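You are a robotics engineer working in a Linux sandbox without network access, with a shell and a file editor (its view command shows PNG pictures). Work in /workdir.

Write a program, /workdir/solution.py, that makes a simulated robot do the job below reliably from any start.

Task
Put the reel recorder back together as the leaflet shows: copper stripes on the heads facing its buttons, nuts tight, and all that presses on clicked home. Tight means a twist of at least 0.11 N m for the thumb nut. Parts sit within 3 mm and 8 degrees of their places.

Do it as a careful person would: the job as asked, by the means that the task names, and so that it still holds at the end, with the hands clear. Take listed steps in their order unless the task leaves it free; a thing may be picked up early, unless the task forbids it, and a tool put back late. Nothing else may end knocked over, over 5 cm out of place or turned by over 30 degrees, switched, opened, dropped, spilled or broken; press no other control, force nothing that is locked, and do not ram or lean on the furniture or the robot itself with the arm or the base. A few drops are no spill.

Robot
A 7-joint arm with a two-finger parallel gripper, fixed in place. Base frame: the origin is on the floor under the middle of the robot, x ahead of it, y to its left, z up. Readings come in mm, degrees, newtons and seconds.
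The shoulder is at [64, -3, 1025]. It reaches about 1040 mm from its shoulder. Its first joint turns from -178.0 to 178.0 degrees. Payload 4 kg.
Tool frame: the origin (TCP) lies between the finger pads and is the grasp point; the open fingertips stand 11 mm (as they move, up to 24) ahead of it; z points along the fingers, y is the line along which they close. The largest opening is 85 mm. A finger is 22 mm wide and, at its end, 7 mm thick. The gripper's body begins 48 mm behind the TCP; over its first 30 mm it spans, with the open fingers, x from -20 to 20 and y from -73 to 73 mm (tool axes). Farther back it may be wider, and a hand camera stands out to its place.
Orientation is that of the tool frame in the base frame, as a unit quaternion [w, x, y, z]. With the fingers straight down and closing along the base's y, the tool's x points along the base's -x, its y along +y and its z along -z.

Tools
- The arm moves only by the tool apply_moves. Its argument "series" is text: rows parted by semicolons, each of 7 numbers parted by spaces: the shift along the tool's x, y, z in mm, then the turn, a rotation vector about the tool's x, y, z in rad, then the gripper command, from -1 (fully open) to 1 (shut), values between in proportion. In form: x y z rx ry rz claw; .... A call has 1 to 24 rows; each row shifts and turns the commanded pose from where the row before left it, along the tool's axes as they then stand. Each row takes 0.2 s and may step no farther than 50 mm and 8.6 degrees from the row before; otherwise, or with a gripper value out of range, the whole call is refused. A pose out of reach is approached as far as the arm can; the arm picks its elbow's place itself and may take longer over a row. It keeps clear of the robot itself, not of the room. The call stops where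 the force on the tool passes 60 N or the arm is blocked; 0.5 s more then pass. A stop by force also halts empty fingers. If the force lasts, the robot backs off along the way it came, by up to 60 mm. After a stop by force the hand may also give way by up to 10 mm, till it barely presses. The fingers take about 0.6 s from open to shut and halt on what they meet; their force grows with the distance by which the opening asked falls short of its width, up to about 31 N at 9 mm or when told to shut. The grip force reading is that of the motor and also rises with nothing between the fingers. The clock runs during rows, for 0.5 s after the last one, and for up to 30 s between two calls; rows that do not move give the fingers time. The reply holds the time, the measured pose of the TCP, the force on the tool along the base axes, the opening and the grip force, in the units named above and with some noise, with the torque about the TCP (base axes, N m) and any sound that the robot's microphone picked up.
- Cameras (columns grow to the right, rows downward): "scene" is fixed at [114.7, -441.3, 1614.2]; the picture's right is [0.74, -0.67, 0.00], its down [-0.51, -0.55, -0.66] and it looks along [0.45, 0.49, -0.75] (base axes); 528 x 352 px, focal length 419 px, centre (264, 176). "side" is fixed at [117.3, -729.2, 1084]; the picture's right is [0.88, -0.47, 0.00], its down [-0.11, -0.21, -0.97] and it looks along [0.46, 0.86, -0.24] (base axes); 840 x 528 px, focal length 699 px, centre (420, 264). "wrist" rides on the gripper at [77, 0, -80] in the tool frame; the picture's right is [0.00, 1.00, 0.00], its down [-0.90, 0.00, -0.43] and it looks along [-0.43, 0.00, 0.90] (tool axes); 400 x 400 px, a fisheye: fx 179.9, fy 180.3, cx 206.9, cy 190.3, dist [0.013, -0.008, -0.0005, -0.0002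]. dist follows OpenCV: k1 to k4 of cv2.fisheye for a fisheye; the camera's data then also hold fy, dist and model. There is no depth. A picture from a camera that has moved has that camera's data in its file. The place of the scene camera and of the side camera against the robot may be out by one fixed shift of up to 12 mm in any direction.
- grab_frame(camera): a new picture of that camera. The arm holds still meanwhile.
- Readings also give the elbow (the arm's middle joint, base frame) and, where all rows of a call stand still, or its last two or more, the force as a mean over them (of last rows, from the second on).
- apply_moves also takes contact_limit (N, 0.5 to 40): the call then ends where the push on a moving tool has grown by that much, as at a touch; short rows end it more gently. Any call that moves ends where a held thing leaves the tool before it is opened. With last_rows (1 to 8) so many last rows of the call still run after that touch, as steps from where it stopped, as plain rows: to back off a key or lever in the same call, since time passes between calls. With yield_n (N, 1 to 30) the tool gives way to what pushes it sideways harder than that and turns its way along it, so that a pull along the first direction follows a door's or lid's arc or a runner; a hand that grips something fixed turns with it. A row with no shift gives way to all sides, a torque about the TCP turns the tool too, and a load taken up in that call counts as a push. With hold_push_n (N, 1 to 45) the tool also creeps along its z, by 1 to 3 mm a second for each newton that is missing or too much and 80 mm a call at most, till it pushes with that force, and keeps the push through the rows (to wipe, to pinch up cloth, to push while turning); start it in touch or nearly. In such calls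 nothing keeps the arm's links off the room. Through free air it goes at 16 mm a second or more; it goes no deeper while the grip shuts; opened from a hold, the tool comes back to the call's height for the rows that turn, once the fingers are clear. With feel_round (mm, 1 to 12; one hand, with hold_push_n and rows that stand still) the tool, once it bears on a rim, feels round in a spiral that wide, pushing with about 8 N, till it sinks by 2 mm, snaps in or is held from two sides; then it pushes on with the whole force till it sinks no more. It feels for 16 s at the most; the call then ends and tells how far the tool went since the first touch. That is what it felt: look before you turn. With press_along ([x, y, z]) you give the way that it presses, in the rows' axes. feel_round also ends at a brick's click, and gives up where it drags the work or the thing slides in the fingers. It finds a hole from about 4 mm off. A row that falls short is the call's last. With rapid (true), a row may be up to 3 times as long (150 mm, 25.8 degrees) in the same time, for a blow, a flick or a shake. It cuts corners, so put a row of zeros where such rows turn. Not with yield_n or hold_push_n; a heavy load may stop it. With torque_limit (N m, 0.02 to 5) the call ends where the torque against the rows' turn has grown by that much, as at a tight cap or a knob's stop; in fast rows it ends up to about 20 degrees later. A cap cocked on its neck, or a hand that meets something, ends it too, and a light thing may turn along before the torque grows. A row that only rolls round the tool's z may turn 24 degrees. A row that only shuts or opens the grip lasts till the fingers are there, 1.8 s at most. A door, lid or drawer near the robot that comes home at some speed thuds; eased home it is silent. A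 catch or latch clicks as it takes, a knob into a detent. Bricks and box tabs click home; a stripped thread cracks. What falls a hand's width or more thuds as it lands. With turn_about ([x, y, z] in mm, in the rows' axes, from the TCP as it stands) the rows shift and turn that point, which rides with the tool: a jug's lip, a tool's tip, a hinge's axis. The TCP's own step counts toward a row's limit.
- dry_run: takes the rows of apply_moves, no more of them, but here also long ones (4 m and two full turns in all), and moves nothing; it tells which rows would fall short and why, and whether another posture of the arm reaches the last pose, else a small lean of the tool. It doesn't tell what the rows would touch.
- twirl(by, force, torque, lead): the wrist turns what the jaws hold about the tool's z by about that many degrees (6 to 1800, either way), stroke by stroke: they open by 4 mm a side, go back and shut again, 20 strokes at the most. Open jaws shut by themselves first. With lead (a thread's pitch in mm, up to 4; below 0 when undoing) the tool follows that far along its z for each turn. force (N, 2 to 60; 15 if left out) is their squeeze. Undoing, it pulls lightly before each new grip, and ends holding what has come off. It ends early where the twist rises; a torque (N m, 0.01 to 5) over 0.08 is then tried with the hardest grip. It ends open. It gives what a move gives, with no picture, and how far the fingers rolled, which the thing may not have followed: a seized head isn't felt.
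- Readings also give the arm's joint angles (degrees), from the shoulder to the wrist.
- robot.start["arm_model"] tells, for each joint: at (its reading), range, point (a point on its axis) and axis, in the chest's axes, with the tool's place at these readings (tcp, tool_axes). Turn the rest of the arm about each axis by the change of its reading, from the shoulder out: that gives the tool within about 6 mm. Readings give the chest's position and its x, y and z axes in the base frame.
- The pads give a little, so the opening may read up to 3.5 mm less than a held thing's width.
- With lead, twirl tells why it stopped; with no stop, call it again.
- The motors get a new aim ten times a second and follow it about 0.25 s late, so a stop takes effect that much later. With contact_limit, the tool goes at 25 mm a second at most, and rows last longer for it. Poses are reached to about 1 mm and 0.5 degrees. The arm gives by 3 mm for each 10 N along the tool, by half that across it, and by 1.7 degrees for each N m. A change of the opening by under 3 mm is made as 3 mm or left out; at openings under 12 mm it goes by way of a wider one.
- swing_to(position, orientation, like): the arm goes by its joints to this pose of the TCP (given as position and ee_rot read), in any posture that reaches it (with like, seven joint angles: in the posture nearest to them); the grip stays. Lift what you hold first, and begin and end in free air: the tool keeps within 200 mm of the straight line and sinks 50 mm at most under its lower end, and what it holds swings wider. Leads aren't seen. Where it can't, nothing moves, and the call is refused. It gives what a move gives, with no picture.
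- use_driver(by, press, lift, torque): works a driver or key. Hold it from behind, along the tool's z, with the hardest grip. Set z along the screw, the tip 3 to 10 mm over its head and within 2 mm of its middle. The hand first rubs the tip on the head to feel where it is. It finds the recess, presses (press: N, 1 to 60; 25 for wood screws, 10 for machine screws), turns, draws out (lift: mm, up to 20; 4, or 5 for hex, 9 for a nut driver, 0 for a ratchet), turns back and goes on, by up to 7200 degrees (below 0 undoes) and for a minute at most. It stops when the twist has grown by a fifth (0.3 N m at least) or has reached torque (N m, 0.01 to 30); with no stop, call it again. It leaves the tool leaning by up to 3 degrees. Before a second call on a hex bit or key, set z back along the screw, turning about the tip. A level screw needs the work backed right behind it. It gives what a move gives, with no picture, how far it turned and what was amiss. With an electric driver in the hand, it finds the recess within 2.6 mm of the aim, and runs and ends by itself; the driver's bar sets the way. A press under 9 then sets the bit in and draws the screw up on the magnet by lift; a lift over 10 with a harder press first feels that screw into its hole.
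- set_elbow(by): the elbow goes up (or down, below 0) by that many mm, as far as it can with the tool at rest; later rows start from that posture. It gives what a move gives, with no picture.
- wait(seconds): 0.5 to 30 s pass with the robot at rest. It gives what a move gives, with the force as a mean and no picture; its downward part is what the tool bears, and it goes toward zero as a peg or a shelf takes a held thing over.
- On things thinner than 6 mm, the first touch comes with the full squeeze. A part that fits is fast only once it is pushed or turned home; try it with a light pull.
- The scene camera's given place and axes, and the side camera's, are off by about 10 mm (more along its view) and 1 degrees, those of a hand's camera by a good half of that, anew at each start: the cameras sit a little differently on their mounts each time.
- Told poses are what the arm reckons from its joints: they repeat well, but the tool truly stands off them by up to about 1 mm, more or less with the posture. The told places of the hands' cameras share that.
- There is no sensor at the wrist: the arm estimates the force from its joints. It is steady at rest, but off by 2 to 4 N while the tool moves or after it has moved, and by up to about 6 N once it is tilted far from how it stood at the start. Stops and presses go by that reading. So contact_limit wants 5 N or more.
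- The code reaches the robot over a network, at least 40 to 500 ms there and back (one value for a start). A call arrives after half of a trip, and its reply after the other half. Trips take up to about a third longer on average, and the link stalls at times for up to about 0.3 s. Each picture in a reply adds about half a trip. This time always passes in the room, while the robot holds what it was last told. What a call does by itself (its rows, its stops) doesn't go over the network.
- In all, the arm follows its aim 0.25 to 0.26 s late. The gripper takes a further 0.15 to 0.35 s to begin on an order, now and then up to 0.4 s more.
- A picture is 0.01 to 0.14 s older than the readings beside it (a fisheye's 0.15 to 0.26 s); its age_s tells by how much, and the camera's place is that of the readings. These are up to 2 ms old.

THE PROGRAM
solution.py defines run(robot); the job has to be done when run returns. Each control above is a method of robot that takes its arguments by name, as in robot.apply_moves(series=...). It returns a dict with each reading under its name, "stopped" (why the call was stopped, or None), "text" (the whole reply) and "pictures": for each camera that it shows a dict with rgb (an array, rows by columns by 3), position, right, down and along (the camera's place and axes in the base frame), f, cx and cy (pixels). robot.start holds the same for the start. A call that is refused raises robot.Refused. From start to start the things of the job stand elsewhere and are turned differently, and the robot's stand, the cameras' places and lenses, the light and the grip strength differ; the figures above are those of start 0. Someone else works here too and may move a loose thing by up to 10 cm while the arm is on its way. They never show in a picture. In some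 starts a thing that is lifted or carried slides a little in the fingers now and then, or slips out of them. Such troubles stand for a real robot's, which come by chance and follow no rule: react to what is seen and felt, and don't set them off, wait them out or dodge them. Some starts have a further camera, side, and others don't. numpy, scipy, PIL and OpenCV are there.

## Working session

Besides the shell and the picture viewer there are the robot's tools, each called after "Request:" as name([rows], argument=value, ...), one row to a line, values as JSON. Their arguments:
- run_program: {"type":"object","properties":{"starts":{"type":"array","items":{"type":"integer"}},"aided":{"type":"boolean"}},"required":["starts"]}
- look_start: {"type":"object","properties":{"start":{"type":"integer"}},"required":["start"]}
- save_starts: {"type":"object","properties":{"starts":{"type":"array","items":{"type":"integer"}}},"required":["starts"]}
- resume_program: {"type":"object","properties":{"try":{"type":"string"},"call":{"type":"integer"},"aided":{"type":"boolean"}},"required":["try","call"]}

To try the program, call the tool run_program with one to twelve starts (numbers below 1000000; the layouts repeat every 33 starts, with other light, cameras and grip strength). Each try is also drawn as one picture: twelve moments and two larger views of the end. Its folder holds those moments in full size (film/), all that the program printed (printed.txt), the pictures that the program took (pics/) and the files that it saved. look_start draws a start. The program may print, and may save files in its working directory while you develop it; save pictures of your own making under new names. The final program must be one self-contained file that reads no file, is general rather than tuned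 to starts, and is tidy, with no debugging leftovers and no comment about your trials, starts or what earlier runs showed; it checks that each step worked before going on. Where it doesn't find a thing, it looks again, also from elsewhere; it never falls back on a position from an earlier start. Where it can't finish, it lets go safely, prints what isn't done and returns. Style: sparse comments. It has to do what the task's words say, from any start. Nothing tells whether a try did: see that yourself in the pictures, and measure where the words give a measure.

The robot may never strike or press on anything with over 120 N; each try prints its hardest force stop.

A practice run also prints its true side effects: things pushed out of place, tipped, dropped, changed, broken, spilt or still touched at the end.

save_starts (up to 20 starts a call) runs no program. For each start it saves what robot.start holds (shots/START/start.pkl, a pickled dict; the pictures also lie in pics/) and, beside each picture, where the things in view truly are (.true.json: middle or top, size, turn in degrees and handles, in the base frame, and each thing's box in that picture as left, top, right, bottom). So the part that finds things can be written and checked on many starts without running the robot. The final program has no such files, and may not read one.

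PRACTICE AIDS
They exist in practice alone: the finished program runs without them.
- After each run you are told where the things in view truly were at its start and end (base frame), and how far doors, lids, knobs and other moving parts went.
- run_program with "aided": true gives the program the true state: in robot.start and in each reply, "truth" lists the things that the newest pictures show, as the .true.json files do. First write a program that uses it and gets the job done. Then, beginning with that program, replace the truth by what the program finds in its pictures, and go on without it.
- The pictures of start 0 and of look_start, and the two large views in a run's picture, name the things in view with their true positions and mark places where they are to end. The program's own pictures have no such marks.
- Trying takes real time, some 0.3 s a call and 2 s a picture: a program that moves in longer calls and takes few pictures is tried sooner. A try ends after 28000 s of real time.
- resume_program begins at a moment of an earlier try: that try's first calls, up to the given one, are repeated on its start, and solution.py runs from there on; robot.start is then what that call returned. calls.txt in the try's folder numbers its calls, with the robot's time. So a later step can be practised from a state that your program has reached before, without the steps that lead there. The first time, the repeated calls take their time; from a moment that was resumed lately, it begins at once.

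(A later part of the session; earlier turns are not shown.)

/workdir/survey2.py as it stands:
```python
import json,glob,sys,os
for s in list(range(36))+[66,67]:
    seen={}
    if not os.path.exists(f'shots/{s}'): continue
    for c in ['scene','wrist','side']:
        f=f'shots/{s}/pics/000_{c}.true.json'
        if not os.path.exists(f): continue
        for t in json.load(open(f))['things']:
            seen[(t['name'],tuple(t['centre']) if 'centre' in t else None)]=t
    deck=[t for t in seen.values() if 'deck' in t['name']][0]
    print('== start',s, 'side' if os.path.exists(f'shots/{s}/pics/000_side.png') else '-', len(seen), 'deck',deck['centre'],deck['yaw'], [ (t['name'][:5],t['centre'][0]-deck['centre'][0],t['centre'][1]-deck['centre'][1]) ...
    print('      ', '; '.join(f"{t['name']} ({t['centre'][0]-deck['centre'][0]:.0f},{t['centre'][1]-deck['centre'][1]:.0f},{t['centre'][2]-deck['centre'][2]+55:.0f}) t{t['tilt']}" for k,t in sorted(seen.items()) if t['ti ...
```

```bash
cd /workdir; ls runs/003_start0 runs/003_start0/pics; cat runs/003_start0/calls.txt | head; cat > vis.py <<'E'
import numpy as np, pickle, cv2
from PIL import Image
def project(pic,P):
    P=np.asarray(P,float)
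    A=np.array([pic['right'],pic['down'],pic['along']],float)
    q=(P-np.array(pic['position']))@A.T
    if 'dist' in pic:
        r=np.hypot(q[...,0],q[...,1])+1e-9; th=np.arctan2(r,q[...,2]); k=pic['dist']
        t2=th*th; td=th*(1+t2*(k[0]+t2*(k[1]+t2*(k[2]+t2*k[3]))))
        return np.stack([pic['cx']+pic['f']*td*q[...,0]/r,pic['cy']+pic['fy']*td*q[...,1]/r],-1)
    return np.stack([pic['cx']+pic['f']*q[...,0]/q[...,2],pic['cy']+pic['f']*q[...,1]/q[...,2]],-1)
def rect(pic,c,ex,ey,w,h,res):
    u=(np.arange(int(w/res))-int(w/res)/2+.5)*res; v=(np.arange(int(h/res))-int(h/res)/2+.5)*res
    P=np.array(c)+u[None,:,None]*np.array(ex)+v[:,None,None]*np.array(ey)
    m=project(pic,P).astype(np.float32)
    return cv2.remap(pic['rgb'],m[...,0],m[...,1],cv2.INTER_CUBIC)
def load(f): return pickle.load(open(f,'rb'))
def grid(ims,cols,f,scale=1):
    h=max(m.shape[0] for m in ims);w=max(m.shape[1] for m in ims)
    W=np.zeros((h*((len(ims)+cols-1)//cols),w*cols,3),np.uint8)
    for i,m in enumerate(ims):
        if m.ndim==2: m=np.dstack([m]*3)
        W[(i//cols)*h:(i//cols)*h+m.shape[0],(i%cols)*w:(i%cols)*w+m.shape[1]]=m
    if scale!=1: W=cv2.resize(W,None,fx=scale,fy=scale,interpolation=cv2.INTER_CUBIC)
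    Image.fromarray(W).save(f)
E
python3 -c "
from vis import *
d='runs/003_start0/'
grid([load(d+'leaf%d.pkl'%k)['pic']['rgb'] for k in range(12)],4,'v/a.png')
grid([load(d+k+'.pkl')['pic']['rgb'] for k in ['top0','deck0','deck1']],3,'v/b.png',1.5)
"
```

```text
runs/003_start0:
calls.txt
deck0.pkl
deck1.pkl
film
film.png
leaf0.pkl
leaf1.pkl
leaf10.pkl
leaf11.pkl
leaf2.pkl
leaf3.pkl
leaf4.pkl
leaf5.pkl
leaf6.pkl
leaf7.pkl
leaf8.pkl
leaf9.pkl
pics
printed.txt
solution.py
top0.pkl

runs/003_start0/pics:
000_scene.json
000_scene.png
000_side.json
000_side.png
000_wrist.json
000_wrist.png
002_wrist.json
002_wrist.png
003_wrist.json
003_wrist.png
005_wrist.json
005_wrist.png
008_wrist.json
008_wrist.png
010_wrist.json
010_wrist.png
013_wrist.json
013_wrist.png
015_wrist.json
015_wrist.png
017_wrist.json
017_wrist.png
020_wrist.json
020_wrist.png
022_wrist.json
022_wrist.png
025_wrist.json
025_wrist.png
027_wrist.json
027_wrist.png
030_wrist.json
030_wrist.png
032_wrist.json
032_wrist.png
034_wrist.json
034_wrist.png
037_wrist.json
037_wrist.png
1 2.4 s apply_moves
2 2.6 s grab_frame
3 2.9 s grab_frame
4 4.7 s apply_moves
5 4.9 s grab_frame
6 6.8 s apply_moves
7 7.0 s grab_frame
8 11.3 s apply_moves
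9 11.5 s grab_frame
10 13.8 s apply_moves
```

View /workdir/v/a.png

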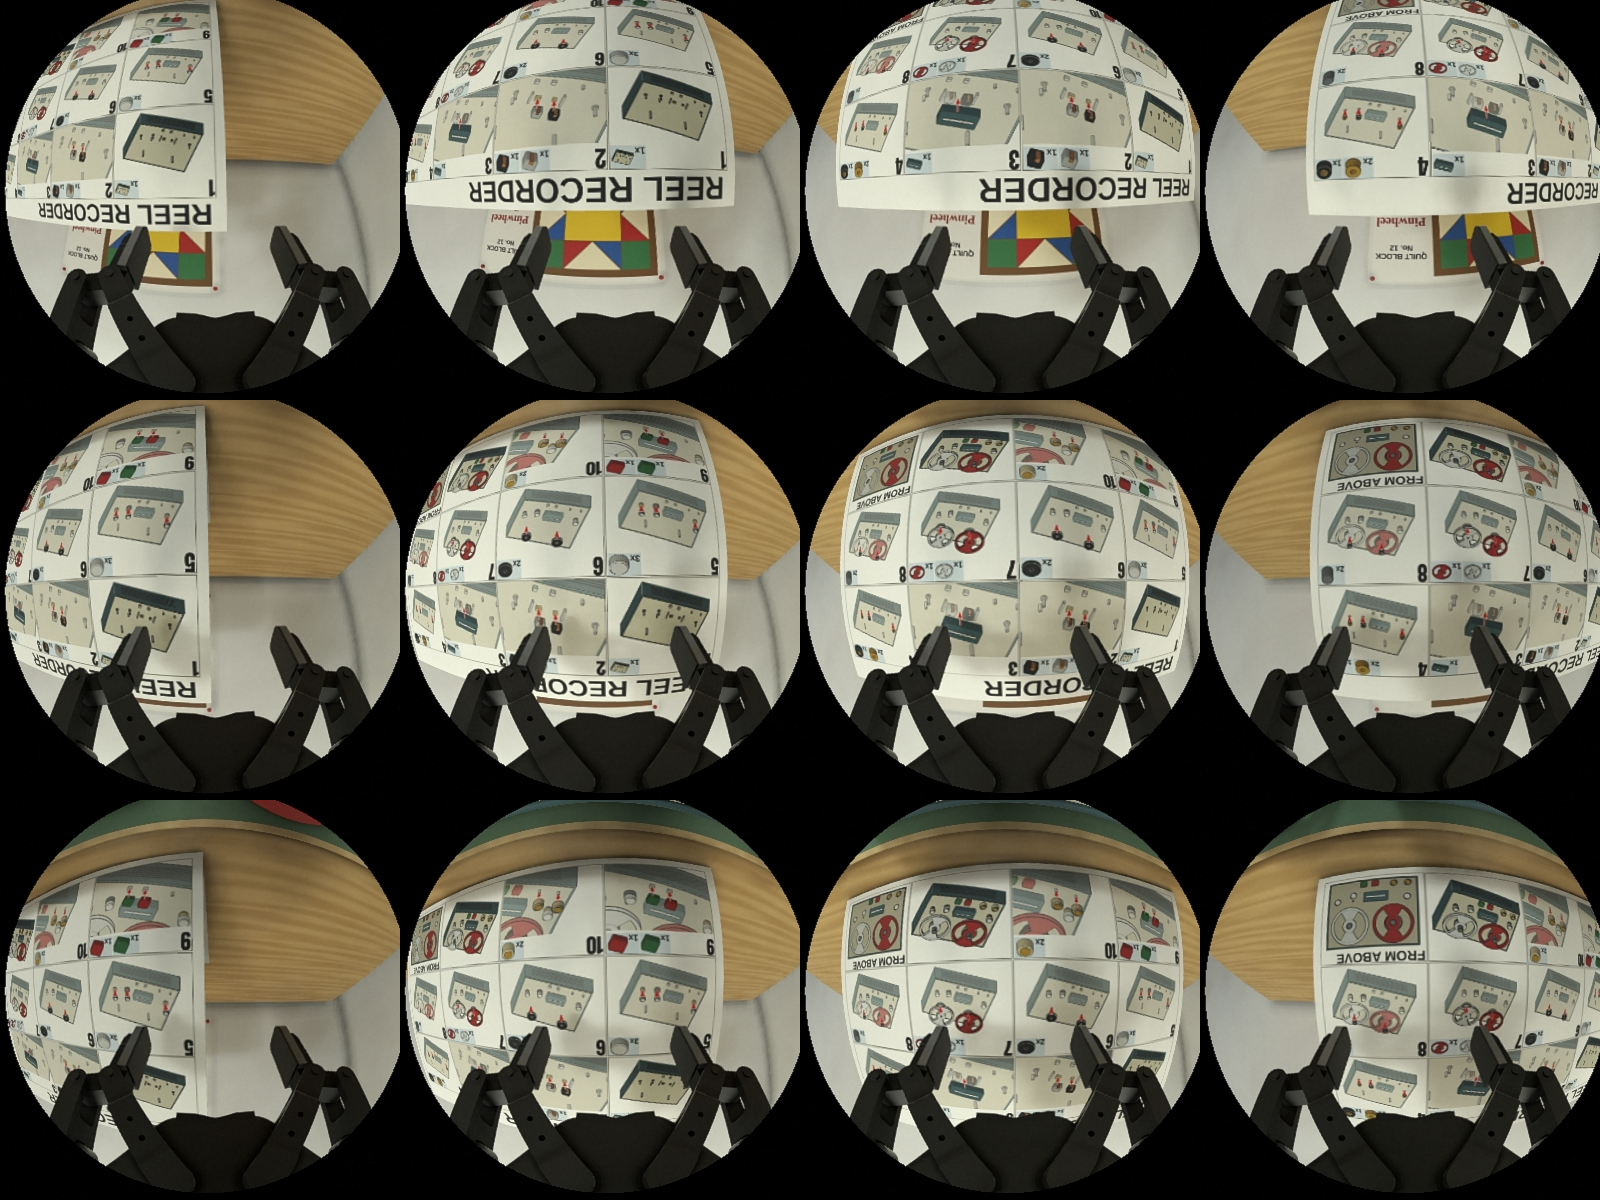

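View /workdir/v/b.png

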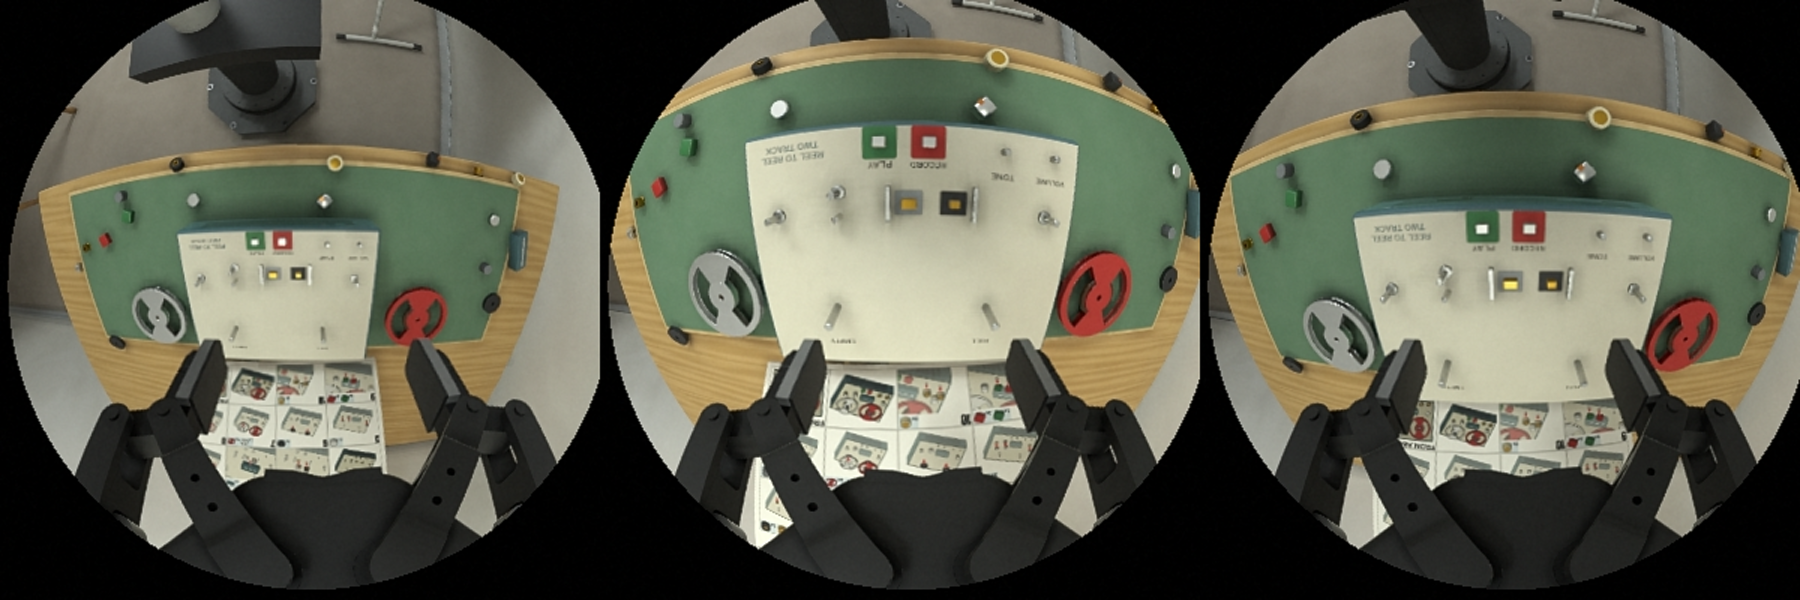

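```bash
cd /workdir; cat > lf.py <<'E'
from vis import *
from scipy.optimize import minimize
d='runs/003_start0/'
P=[load(d+'leaf%d.pkl'%k)['pic'] for k in range(12)]
def fr(x):
    a=np.radians(x[1]); up=np.array([np.sin(a),0,np.cos(a)]); n=np.array([-np.cos(a),0,np.sin(a)])
    return np.array([865,150,872.])+n*x[0],up
def cost(x):
    c,up=fr(x); s=0
    for i,j in [(5,6),(9,10),(6,10),(5,9)]:
        a,b=[cv2.GaussianBlur(rect(P[k],c-up*40,[0,-1,0],-up,200,120,1).astype(np.float32),(0,0),1.5) for k in (i,j)]
        s-=np.corrcoef(a.ravel(),b.ravel())[0,1]
    return s
best=min(((cost([o,a]),o,a) for o in range(-40,60,4) for a in range(25,50,3)))
r=minimize(cost,best[1:],method='Nelder-Mead');print(r.x,r.fun)
c,up=fr(r.x);print(c,up)
for row,(v,ks) in enumerate([(60,[1,1,2,3]),(-20,[5,5,6,7]),(-100,[9,9,10,11])]):
    grid([rect(P[k],c+up*v+np.array([0,u,0]),[0,-1,0],-up,115,105,0.25) for k,u in zip(ks,[150,50,-50,-150])],4,'v/r%d.png'%row)
from PIL import Image
grid([np.array(Image.open('v/r%d.png'%i)) for i in range(3)],1,'v/a.png')
E
python3 lf.py
```

```text
[28.29988762 29.36187901] -2.989859751541215
[840.33550931 150.         885.87611394] [0.49032399 0.         0.87154023]
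```

View /workdir/v/a.png

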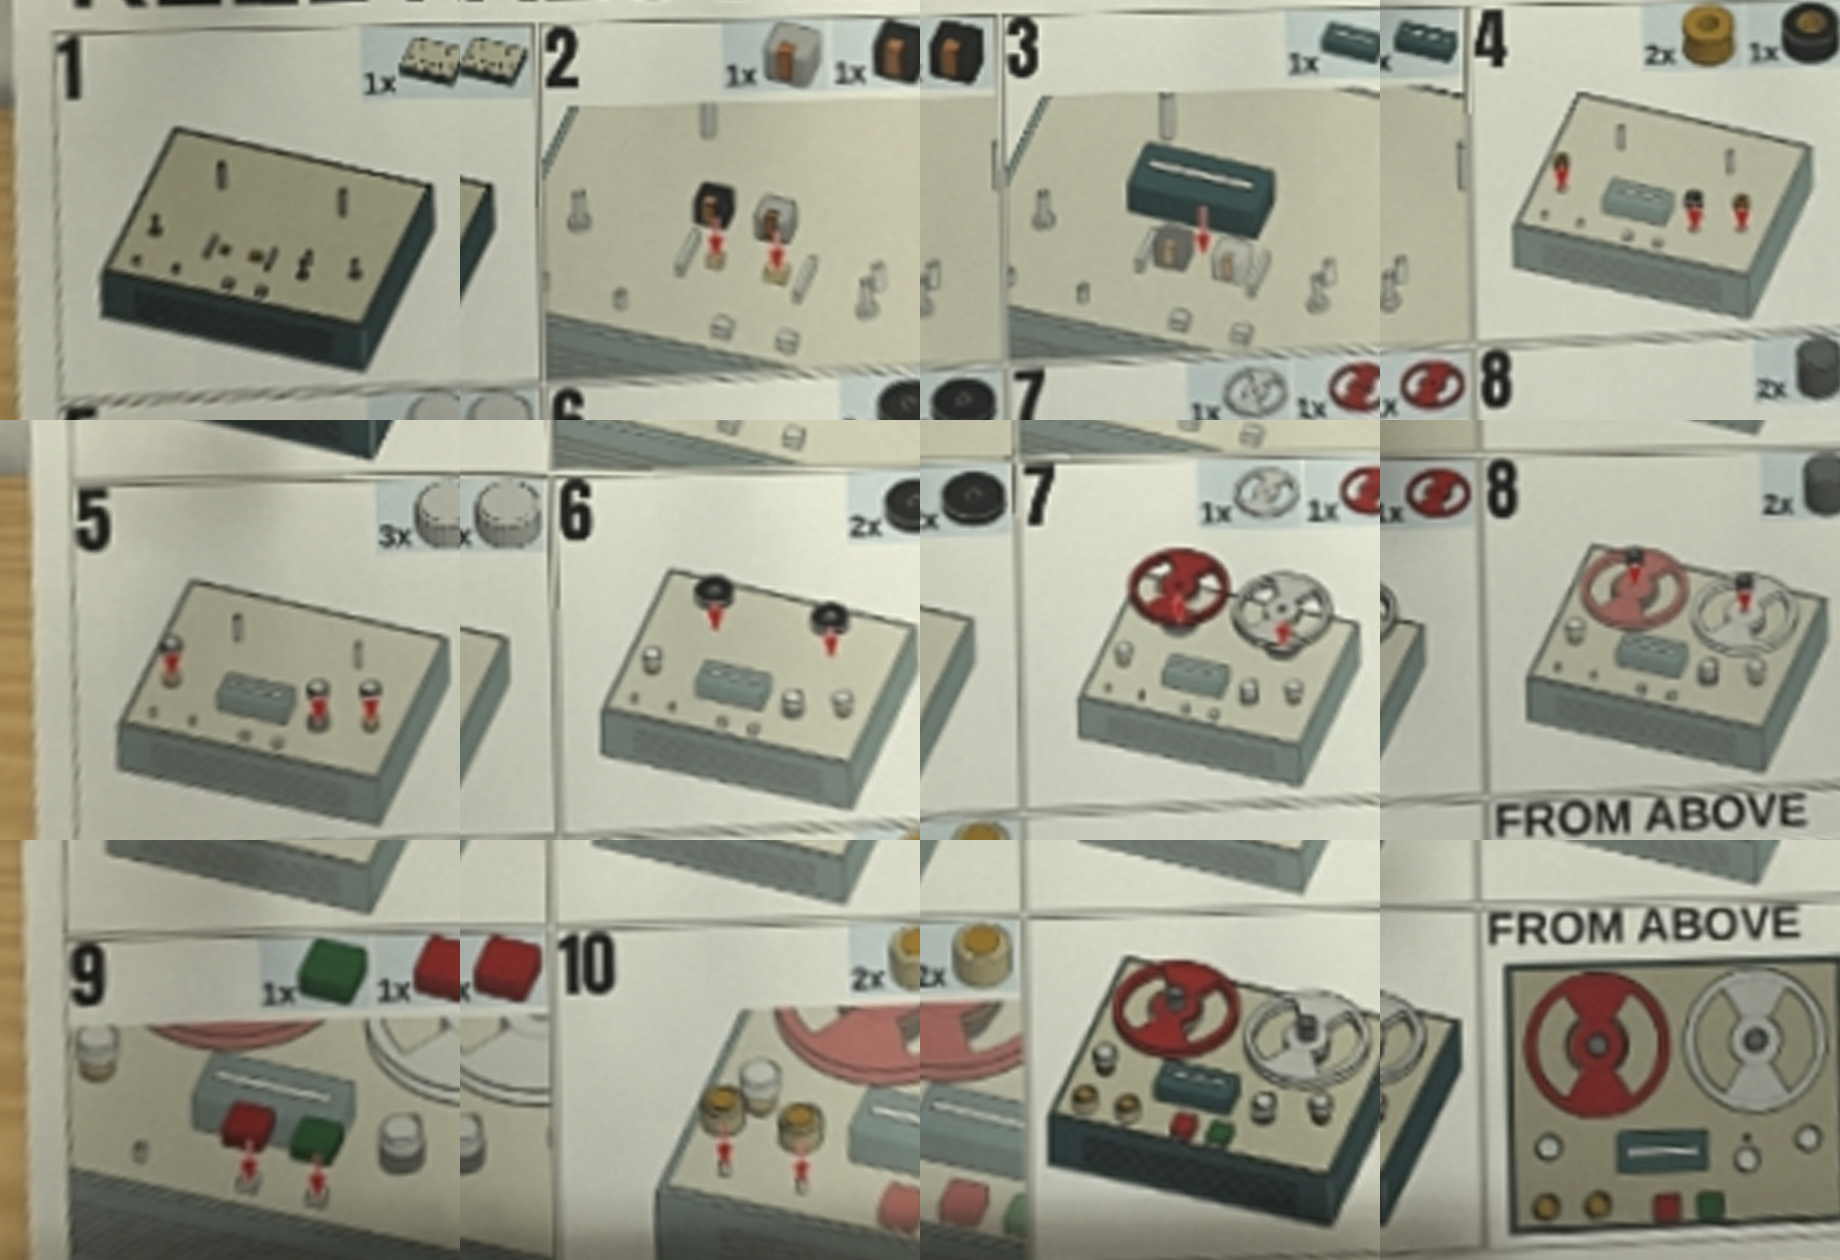

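```bash
cd /workdir
python3 -c "
import pickle,numpy as np
for s in list(range(36))+[66,67]:
    d=pickle.load(open(f'shots/{s}/start.pkl','rb'))
    w=d['pictures']['wrist']; sc=d['pictures']['scene']
    print(s,d['position'],d['ee_rot'],np.round(d['joint angles']).astype(int).tolist(),d['chest position'],d['chest axes'][0][:2],'f',w['f'],w['cx'],w['cy'],w['rgb'].shape[0],sc['rgb'].shape[0],np.round(sc['position']).astype(int))
"
```

```text
0 [248.4, 282.9, 1126.2] [0.001, 0.001, 1.0, 0.001] [56, 3, 0, 88, 0, 88, 124] [-0.1, -0.1, 1024.7] [1.0, -0.0004] f 179.9 206.9 190.3 400 352 [ 115 -441 1614]
1 [442.8, 315.1, 1049.1] [0.0, 0.001, 1.0, 0.0] [37, 26, -4, 72, 2, 82, 139] [0.3, 0.1, 1024.7] [1.0, -0.0004] f 179.9 206.9 190.3 400 352 [ -43  102 2179]
2 [513.4, 136.8, 1097.9] [0.001, 0.001, 1.0, 0.002] [-12, 30, -52, 68, 23, 92, 145] [-0.1, 0.2, 1024.8] [1.0, 0.0] f 179.9 206.9 190.3 400 352 [ 368 -519 1639]
3 [453.8, 73.4, 1028.8] [0.0, 0.0, 1.0, 0.0] [-33, 26, -64, 92, 24, 77, 146] [0.1, 0.1, 1024.9] [1.0, -0.0004] f 179.9 206.9 190.3 400 352 [ 603  136 1906]
4 [318.1, 331.9, 1060.5] [0.0, 0.0, 1.0, 0.0] [52, 15, 0, 86, 0, 79, 128] [-0.0, 0.0, 1025.1] [1.0, 0.0] f 179.9 206.9 190.3 400 352 [ 271    0 1857]
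5 [410.5, -208.8, 1096.3] [0.0, 0.001, 1.0, -0.001] [-11, 13, 26, 83, -6, 85, -143] [-0.1, -0.0, 1024.7] [1.0, -0.0004] f 179.9 206.9 190.3 400 352 [ 538  386 2186]
6 [514.7, -175.2, 1022.9] [0.001, 0.0, 1.0, 0.0] [4, 28, 41, 79, -19, 79, -143] [-0.1, -0.0, 1025.0] [1.0, -0.0004] f 179.9 206.9 190.3 400 352 [ -32 -764 1476]
7 [142.5, 348.1, 1129.3] [0.0, 0.0, 1.0, 0.0] [76, 6, 0, 85, 0, 89, 104] [-0.0, 0.1, 1024.8] [1.0, -0.0004] f 179.9 206.9 190.3 400 352 [ -48 -752 1228]
8 [450.0, 93.9, 1048.4] [0.0, 0.0, 1.0, 0.0] [-30, 25, -65, 90, 23, 80, 144] [0.2, -0.0, 1024.8] [1.0, -0.0004] f 179.9 206.9 190.3 400 352 [ 493    8 2230]
9 [523.8, -102.8, 1030.4] [0.001, 0.0, 1.0, 0.0] [15, 27, 44, 80, -19, 80, -151] [0.1, 0.0, 1024.8] [1.0, -0.0004] f 179.9 206.9 190.3 400 352 [-106 -688 1186]
10 [208.0, 365.7, 1040.3] [0.0, -0.001, 1.0, -0.001] [67, 13, -1, 93, 0, 74, 112] [0.1, -0.0, 1024.8] [1.0, 0.0] f 179.9 206.9 190.3 400 352 [ 492   50 1923]
11 [422.9, 180.2, 1060.4] [0.0, 0.001, 1.0, 0.0] [1, 16, -34, 88, 9, 79, 144] [-0.1, 0.0, 1024.8] [1.0, -0.0004] f 179.9 206.9 190.3 400 352 [ 575   -2 2263]
12 [448.0, -97.4, 1030.3] [0.0, -0.001, 1.0, 0.0] [12, 15, 33, 94, -8, 73, -157] [0.0, 0.2, 1024.8] [1.0, -0.0004] f 179.9 206.9 190.3 400 352 [  94  449 2171]
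13 [292.3, 355.2, 1087.7] [0.0, 0.0, 1.0, 0.0] [56, 15, 0, 81, 0, 84, 123] [-0.0, 0.0, 1024.7] [1.0, 0.0] f 179.9 206.9 190.3 400 352 [ 147 -170 1881]
14 [473.4, 25.0, 1067.4] [0.0, 0.001, 1.0, 0.0] [132, -42, 84, 87, 42, 96, 135] [-0.0, -0.1, 1024.7] [1.0, -0.0004] f 179.9 206.9 190.3 400 352 [ 224  149 1890]
15 [450.1, -93.9, 1084.2] [0.0, 0.001, 1.0, 0.0] [0, 12, 18, 86, -4, 82, -162] [0.0, -0.1, 1024.8] [1.0, -0.0004] f 179.9 206.9 190.3 400 352 [  50 -428 1661]
16 [487.0, 240.9, 1077.3] [0.0, 0.0, 1.0, 0.0] [16, 27, -23, 68, 10, 87, 143] [0.1, -0.0, 1024.9] [1.0, -0.0004] f 179.9 206.9 190.3 400 352 [ -14  -58 2184]
17 [468.0, 253.0, 1104.0] [0.0, 0.001, 1.0, 0.0] [20, 24, -20, 66, 8, 91, 142] [0.2, 0.1, 1024.7] [1.0, -0.0004] f 179.9 206.9 190.3 400 352 [ 470  188 2208]
18 [449.0, 98.7, 1052.1] [0.0, 0.0, 1.0, -0.001] [-30, 25, -65, 89, 23, 81, 143] [-0.1, -0.0, 1024.8] [1.0, -0.0004] f 179.9 206.9 190.3 400 352 [ 629   79 1886]
19 [479.3, 82.3, 1052.8] [0.0, 0.001, 1.0, 0.0] [-28, 28, -62, 84, 25, 83, 146] [-0.0, -0.0, 1025.0] [1.0, -0.0004] f 179.9 206.9 190.3 400 352 [  52  196 2133]
20 [417.2, 193.2, 1104.0] [0.0, 0.001, 1.0, 0.0] [6, 15, -30, 80, 8, 86, 144] [-0.0, -0.1, 1024.7] [1.0, -0.0004] f 179.9 206.9 190.3 400 352 [ 640   36 1890]
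21 [434.5, 150.7, 1129.8] [0.001, 0.0, 1.0, 0.0] [-9, 17, -43, 76, 11, 92, 147] [0.1, -0.1, 1024.8] [1.0, 0.0] f 179.9 206.9 190.3 400 352 [ 238   54 1919]
22 [443.6, -274.0, 1049.1] [0.0, 0.001, 1.0, -0.001] [-17, 24, 30, 78, -12, 81, -134] [-0.0, -0.0, 1024.8] [1.0, -0.0004] f 179.9 206.9 190.3 400 352 [ -69 -682 1399]
23 [539.9, -64.5, 1023.4] [0.001, 0.001, 1.0, 0.0] [19, 28, 43, 80, -19, 79, -156] [-0.3, 0.2, 1024.7] [1.0, -0.0004] f 179.9 206.9 190.3 400 352 [ 454  325 1836]
24 [411.1, 122.2, 1114.3] [0.001, 0.0, 1.0, 0.0] [-26, 15, -58, 84, 13, 88, 148] [0.0, -0.1, 1024.7] [1.0, 0.0] f 179.9 206.9 190.3 400 352 [ 191  -57 1926]
25 [443.9, -119.4, 1111.9] [0.0, 0.001, 1.0, 0.0] [-2, 12, 20, 81, -4, 88, -158] [-0.2, 0.3, 1024.7] [1.0, -0.0004] f 179.9 206.9 190.3 400 352 [  -1  -90 2191]
26 [314.8, 335.2, 1092.7] [0.0, 0.0, 1.0, 0.0] [53, 15, 1, 80, 0, 85, 128] [0.1, 0.0, 1024.9] [1.0, 0.0] f 179.9 206.9 190.3 400 352 [ 129 -175 1845]
27 [440.3, 133.3, 1113.1] [0.0, 0.0, 1.0, 0.001] [-10, 16, -40, 79, 10, 88, 151] [-0.2, 0.0, 1024.7] [1.0, 0.0] f 179.9 206.9 190.3 400 352 [ 734  204 1882]
28 [455.3, -81.4, 1114.4] [0.0, 0.0, 1.0, 0.0] [15, 13, 35, 81, -8, 88, -160] [0.2, -0.0, 1024.9] [1.0, -0.0004] f 179.9 206.9 190.3 400 352 [ 717   14 1912]
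29 [501.0, 96.9, 1058.1] [0.0, 0.001, 1.0, 0.0] [-24, 32, -63, 79, 28, 86, 143] [-0.1, 0.1, 1024.8] [1.0, -0.0004] f 179.9 206.9 190.3 400 352 [ 192 -731 1428]
30 [473.9, 266.1, 1087.9] [0.0, 0.001, 1.0, 0.0] [22, 26, -19, 66, 8, 89, 141] [0.2, 0.0, 1024.9] [1.0, -0.0004] f 179.9 206.9 190.3 400 352 [  40 -858 1159]
31 [441.5, 129.0, 1028.1] [0.0, 0.001, 1.0, -0.001] [-23, 25, -61, 92, 22, 76, 139] [-0.1, 0.2, 1024.9] [1.0, -0.0004] f 179.9 206.9 190.3 400 352 [ 194  261 1864]
32 [455.7, 62.2, 1026.5] [0.0, 0.001, 1.0, 0.0] [-35, 26, -64, 93, 24, 77, 147] [0.1, 0.1, 1024.8] [1.0, -0.0004] f 179.9 206.9 190.3 400 352 [ 146  268 1830]
33 [310.2, 314.1, 1109.2] [0.0, 0.001, 1.0, 0.0] [51, 12, 0, 81, 0, 87, 128] [-0.1, -0.0, 1024.7] [1.0, -0.0004] f 179.9 206.9 190.3 400 352 [ 263  190 1892]
34 [305.4, 379.9, 1043.8] [0.0, 0.001, 1.0, 0.0] [56, 20, -1, 82, 0, 78, 123] [-0.0, 0.0, 1024.9] [1.0, -0.0004] f 179.9 206.9 190.3 400 352 [ 619  148 1885]
35 [426.1, 337.2, 1075.3] [0.0, 0.0, 1.0, 0.0] [42, 26, -2, 67, 1, 87, 137] [0.1, 0.1, 1025.0] [1.0, -0.0004] f 179.9 206.9 190.3 400 352 [ 239 -102 1827]
66 [396.7, 232.4, 1122.7] [0.0, 0.0, 1.0, 0.0] [24, 14, -14, 77, 3, 90, 142] [-0.1, -0.0, 1024.9] [1.0, -0.0004] f 179.9 206.9 190.3 400 352 [  96 -146 2172]
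67 [425.0, 101.5, 1087.0] [0.001, 0.001, 1.0, 0.0] [-37, 26, -80, 87, 26, 88, 137] [0.1, 0.1, 1024.7] [1.0, 0.0] f 179.9 206.9 190.3 400 352 [ 488  221 1903]
```

```bash
cd /workdir; cat > base.py <<'E'
import numpy as np, pickle, os
from scipy.spatial.transform import Rotation as Rot

def quat_R(q):
    return Rot.from_quat([q[1],q[2],q[3],q[0]]).as_matrix()
def R_quat(R):
    q=Rot.from_matrix(R).as_quat(); return [float(q[3]),float(q[0]),float(q[1]),float(q[2])]
def rz(a): return Rot.from_euler('z',a,degrees=True).as_matrix()
def ry(a): return Rot.from_euler('y',a,degrees=True).as_matrix()
def rx(a): return Rot.from_euler('x',a,degrees=True).as_matrix()
def down(psi,pitch=0): return rz(psi)@np.diag([1.,-1,-1])@ry(pitch)
def wrap(a): return (a+180)%360-180
def azim(p): return np.degrees(np.arctan2(p[1],p[0]-60))
CAM=np.array([77.,0,-80])
class Arm:
    def __init__(s,robot):
        s.r=robot; s.last=robot.start; s.claw=-1; s.n=0
    @property
    def p(s): return np.array(s.last['position'],float)
    @property
    def R(s): return quat_R(s.last['ee_rot'])
    def rows(s,p0,R0,p1,R1,step=45,turn=8):
        q=Rot.from_matrix(R0.T@R1).as_quat()
        tw=wrap(np.degrees(2*np.arctan2(q[2],q[3])))
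        j7=s.last['joint angles'][6]-(azim(p1)-azim(p0))
        tw=min((tw-360,tw,tw+360),key=lambda t:abs(j7-t))
        sw=Rot.from_matrix(R0.T@R1@rz(-tw)).as_rotvec()
        n=int(max(1,np.ceil(np.linalg.norm(p1-p0)/step),np.ceil(np.hypot(np.degrees(np.linalg.norm(sw)),tw)/turn)))
        out=[];R=R0
        for i in range(1,n+1):
            Rn=R0@Rot.from_rotvec(sw*i/n).as_matrix()@rz(tw*i/n)
            out.append(list(R.T@(p1-p0)/n)+list(Rot.from_matrix(R.T@Rn).as_rotvec())+[s.claw]); R=Rn
        return out
    def send(s,rows,**k):
        for i in range(0,len(rows),24):
            s.last=s.r.apply_moves(series=';'.join(' '.join('%.5f'%v for v in r) for r in rows[i:i+24]),**k)
            if s.last['stopped']: print('STOP',s.last['stopped']); break
        return s.last
    def go(s,p,R=None,step=45,**k):
        R=s.R if R is None else R
        return s.send(s.rows(s.p,s.R,np.array(p,float),R,step),**k)
    def grip(s,c,n=1):
        s.claw=c; return s.send([[0]*6+[c]]*n)
    def snap(s,name,cam='wrist'):
        r=s.r.grab_frame(camera=cam)
        pic=r['pictures'][cam]
        pickle.dump(dict(pic=pic,p=s.p,R=s.R,truth=r.get('truth'),w=s.last['gripper_width']),open(name+'.pkl','wb'))
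        return pic
    def show(s,tag=''):
        l=s.last; print(tag,'t',l['t'],'p',l['position'],'F',l['ft_force'],'T',l['torque'],'w',l['gripper_width'],'g',l['grasp_force'],'stop',l['stopped'],[ (k,v) for k,v in l.items() if k not in KNOWN])
KNOWN=['stopped', 'text', 't', 'position', 'ee_rot', 'ft_force', 'torque', 'gripper_width', 'grasp_force', 'joint angles', 'elbow', "joints allow a turn about the tool's z of", 'chest position', 'chest axes', 'truth', 'pictures']
E
cat > e2.py <<'E'
def run(robot):
    a=Arm(robot)
    a.go([450,200,1000],down(20)); print(a.last['joint angles'], a.last['position'])
    k=0
    for (x,y,z,psi) in [(520,150,900,0),(520,150,900,90),(520,150,900,-90),(520,150,900,160),(490,250,880,0),(490,250,880,90),(490,50,880,0),(490,50,880,-90),(500,150,865,0),(500,150,865,90),(500,150,865,170),(620,150,885,0)]:
        a.go([x,y,z],down(psi)); a.snap('deck%d'%k); k+=1; print(x,y,z,a.last['position'],a.last['joint angles'])
    a.go([500,150,900],down(0))
    k=0
    for (x,y,psi) in [(350,237,180-10),(346,399,0),(351,495,0),(350,594,0),(436,542,0),(520,600,0),(613,591,0),(635,405,0),(635,-105,0),(728,-272,-30),(529,-319,0),(484,-271,0),(410,-150,0),(353,-21,0),(400,8,-160)]:
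        p=a.p; a.go([p[0],p[1],900]); a.go([x,y,900],down(psi))
        a.go(np.array([x,y,805])-down(psi)@[20,0,0]); a.snap('part%d'%k); k+=1
    p=a.p; a.go([p[0],p[1],950])
    for c in [-1,-0.5,0,0.25,0.5,0.75,1]:
        a.grip(c); a.show(c); a.snap('claw%s'%c)
E
cat base.py e2.py > solution.py
```

```text
(no output)
```

Request:
run_program(starts=[0], aided=true)

```text
start 0: the program ran to its end; ended at 156 s after 102 calls; force stops 0; side effects: none; picture: runs/004_start0/film.png
truly, at the start (base frame, mm): reel recorder deck middle [570.0, 150.0, 804.0], turned -90.0 degrees; reel table middle [613.0, 591.0, 754.0], turned -72.0 degrees; full tape reel middle [635.0, 405.0, 767.0], turned -90.0 degrees; guide roller middle [351.0, 495.0, 748.0], turned 88.0 degrees; reel table middle [728.0, -272.0, 752.0], turned 59.0 degrees; empty tape reel middle [635.0, -105.0, 767.0], turned -90.0 degrees; guide roller middle [484.0, -271.0, 755.0], turned 7.0 degrees; pinch roller middle [353.0, -21.0, 751.0], turned 109.0 degrees; reel keeper middle [532.0, 543.0, 759.0], turned -143.0 degrees; control knob middle [350.0, 594.0, 753.0], turned 0.0 degrees; reel keeper middle [392.0, -143.0, 759.0], turned -166.0 degrees; control knob middle [365.0, 237.0, 757.0], turned -92.0 degrees; thumb nut middle [436.0, 542.0, 755.0], turned 73.0 degrees; thumb nut middle [529.0, -319.0, 751.0], turned -166.0 degrees; thumb nut middle [416.0, 8.0, 755.0], turned 37.0 degrees; erase head middle [346.0, 399.0, 754.0], turned 166.0 degrees
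truly, at the end (base frame, mm): reel recorder deck middle [570.0, 150.0, 804.0], turned -90.0 degrees; reel table middle [613.0, 591.0, 754.0], turned -72.0 degrees; full tape reel middle [635.0, 405.0, 767.0], turned -90.0 degrees; guide roller middle [351.0, 495.0, 748.0], turned 88.0 degrees; reel table middle [728.0, -272.0, 752.0], turned 59.0 degrees; empty tape reel middle [635.0, -105.0, 767.0], turned -90.0 degrees; guide roller middle [484.0, -271.0, 755.0], turned 7.0 degrees; pinch roller middle [353.0, -21.0, 751.0], turned 109.0 degrees; reel keeper middle [532.0, 543.0, 759.0], turned -143.0 degrees; control knob middle [350.0, 594.0, 753.0], turned 0.0 degrees; reel keeper middle [392.0, -143.0, 759.0], turned -166.0 degrees; control knob middle [405.0, 290.0, 757.0], turned -106.0 degrees; thumb nut middle [436.0, 542.0, 755.0], turned 73.0 degrees; thumb nut middle [529.0, -319.0, 751.0], turned -166.0 degrees; thumb nut middle [416.0, 8.0, 755.0], turned 37.0 degrees; erase head middle [346.0, 399.0, 754.0], turned 166.0 degrees
[46.2, 21.1, 27.1, 91.0, -9.9, 70.6, 2.8] [450.5, 199.8, 999.8]
520 150 900 [520.0, 150.0, 900.1] [37.5, 33.6, 30.7, 92.7, -19.3, 58.9, -1.0]
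520 150 900 [520.1, 150.3, 900.9] [22.6, 31.6, 7.1, 91.8, -4.3, 56.8, 75.7]
520 150 900 [519.7, 151.2, 900.4] [50.3, 39.7, 53.7, 93.1, -34.8, 65.2, -77.7]
520 150 900 [519.8, 150.4, 900.1] [11.2, 32.4, -10.6, 91.3, 7.0, 57.0, 136.1]
490 250 880 [490.1, 250.3, 881.0] [48.6, 36.8, 30.2, 91.1, -21.2, 57.9, -12.5]
490 250 880 [490.2, 250.4, 879.8] [33.8, 34.8, 5.7, 90.4, -3.8, 55.0, 63.4]
490 50 880 [490.3, 49.8, 880.5] [28.3, 30.0, 31.8, 104.2, -19.9, 51.5, 12.6]
490 50 880 [490.2, 49.6, 880.5] [42.7, 36.6, 55.6, 104.6, -35.3, 58.1, -62.9]
500 150 865 [499.1, 150.1, 864.5] [39.1, 34.8, 31.1, 99.1, -21.8, 52.4, 1.6]
500 150 865 [499.8, 150.8, 864.1] [23.1, 32.6, 6.1, 98.4, -3.9, 49.2, 74.4]
500 150 865 [500.8, 149.2, 865.0] [7.6, 34.0, -16.1, 97.5, 11.0, 50.2, 141.9]
620 150 885 [620.3, 149.3, 884.8] [29.3, 46.1, 28.6, 71.2, -21.5, 67.8, -0.4]
-1 t 145.1 p [418.3, 15.0, 949.6] F [0.5, 0.9, -1.5] T [-0.16, -0.03, 0.0] w 85.2 g 0.1 stop None [('mean force', [0.52, 0.87, -1.45])]
-0.5 t 146.7 p [418.2, 15.0, 949.6] F [0.4, 0.9, -1.5] T [-0.17, -0.03, 0.0] w 64.4 g 0.1 stop None [('mean force', [0.52, 0.86, -1.45])]
0 t 148.3 p [418.2, 15.1, 949.6] F [0.6, 0.9, -1.4] T [-0.17, 0.0, 0.0] w 42.4 g 0.0 stop None [('mean force', [0.51, 0.86, -1.45])]
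0.25 t 150.3 p [418.2, 15.1, 949.6] F [0.5, 0.9, -1.3] T [-0.17, -0.01, 0.01] w 32.4 g 0.1 stop None [('mean force', [0.49, 0.88, -1.45])]
0.5 t 151.9 p [418.2, 15.1, 949.6] F [0.5, 0.8, -1.5] T [-0.17, -0.02, 0.01] w 21.2 g 0.0 stop None [('mean force', [0.5, 0.88, -1.45])]
0.75 t 153.5 p [418.2, 15.1, 949.6] F [0.5, 0.9, -1.5] T [-0.18, -0.02, 0.0] w 10.4 g 0.0 stop None [('mean force', [0.49, 0.88, -1.45])]
1 t 155.2 p [418.2, 15.1, 949.6] F [0.5, 1.0, -1.5] T [-0.18, -0.02, 0.01] w 0.0 g 22.8 stop None [('mean force', [0.5, 0.9, -1.45])]
```

```bash
cd /workdir; python3 -c "
from vis import *
d='runs/004_start0/'
grid([load(d+'deck%d.pkl'%k)['pic']['rgb'][:300,20:400] for k in [0,1,4,6,8,9,10,11]],4,'v/a.png',1.3)
grid([load(d+'part%d.pkl'%k)['pic']['rgb'][50:250,100:310] for k in range(15)],5,'v/b.png',1.9)
"
```

```text
(no output)
```

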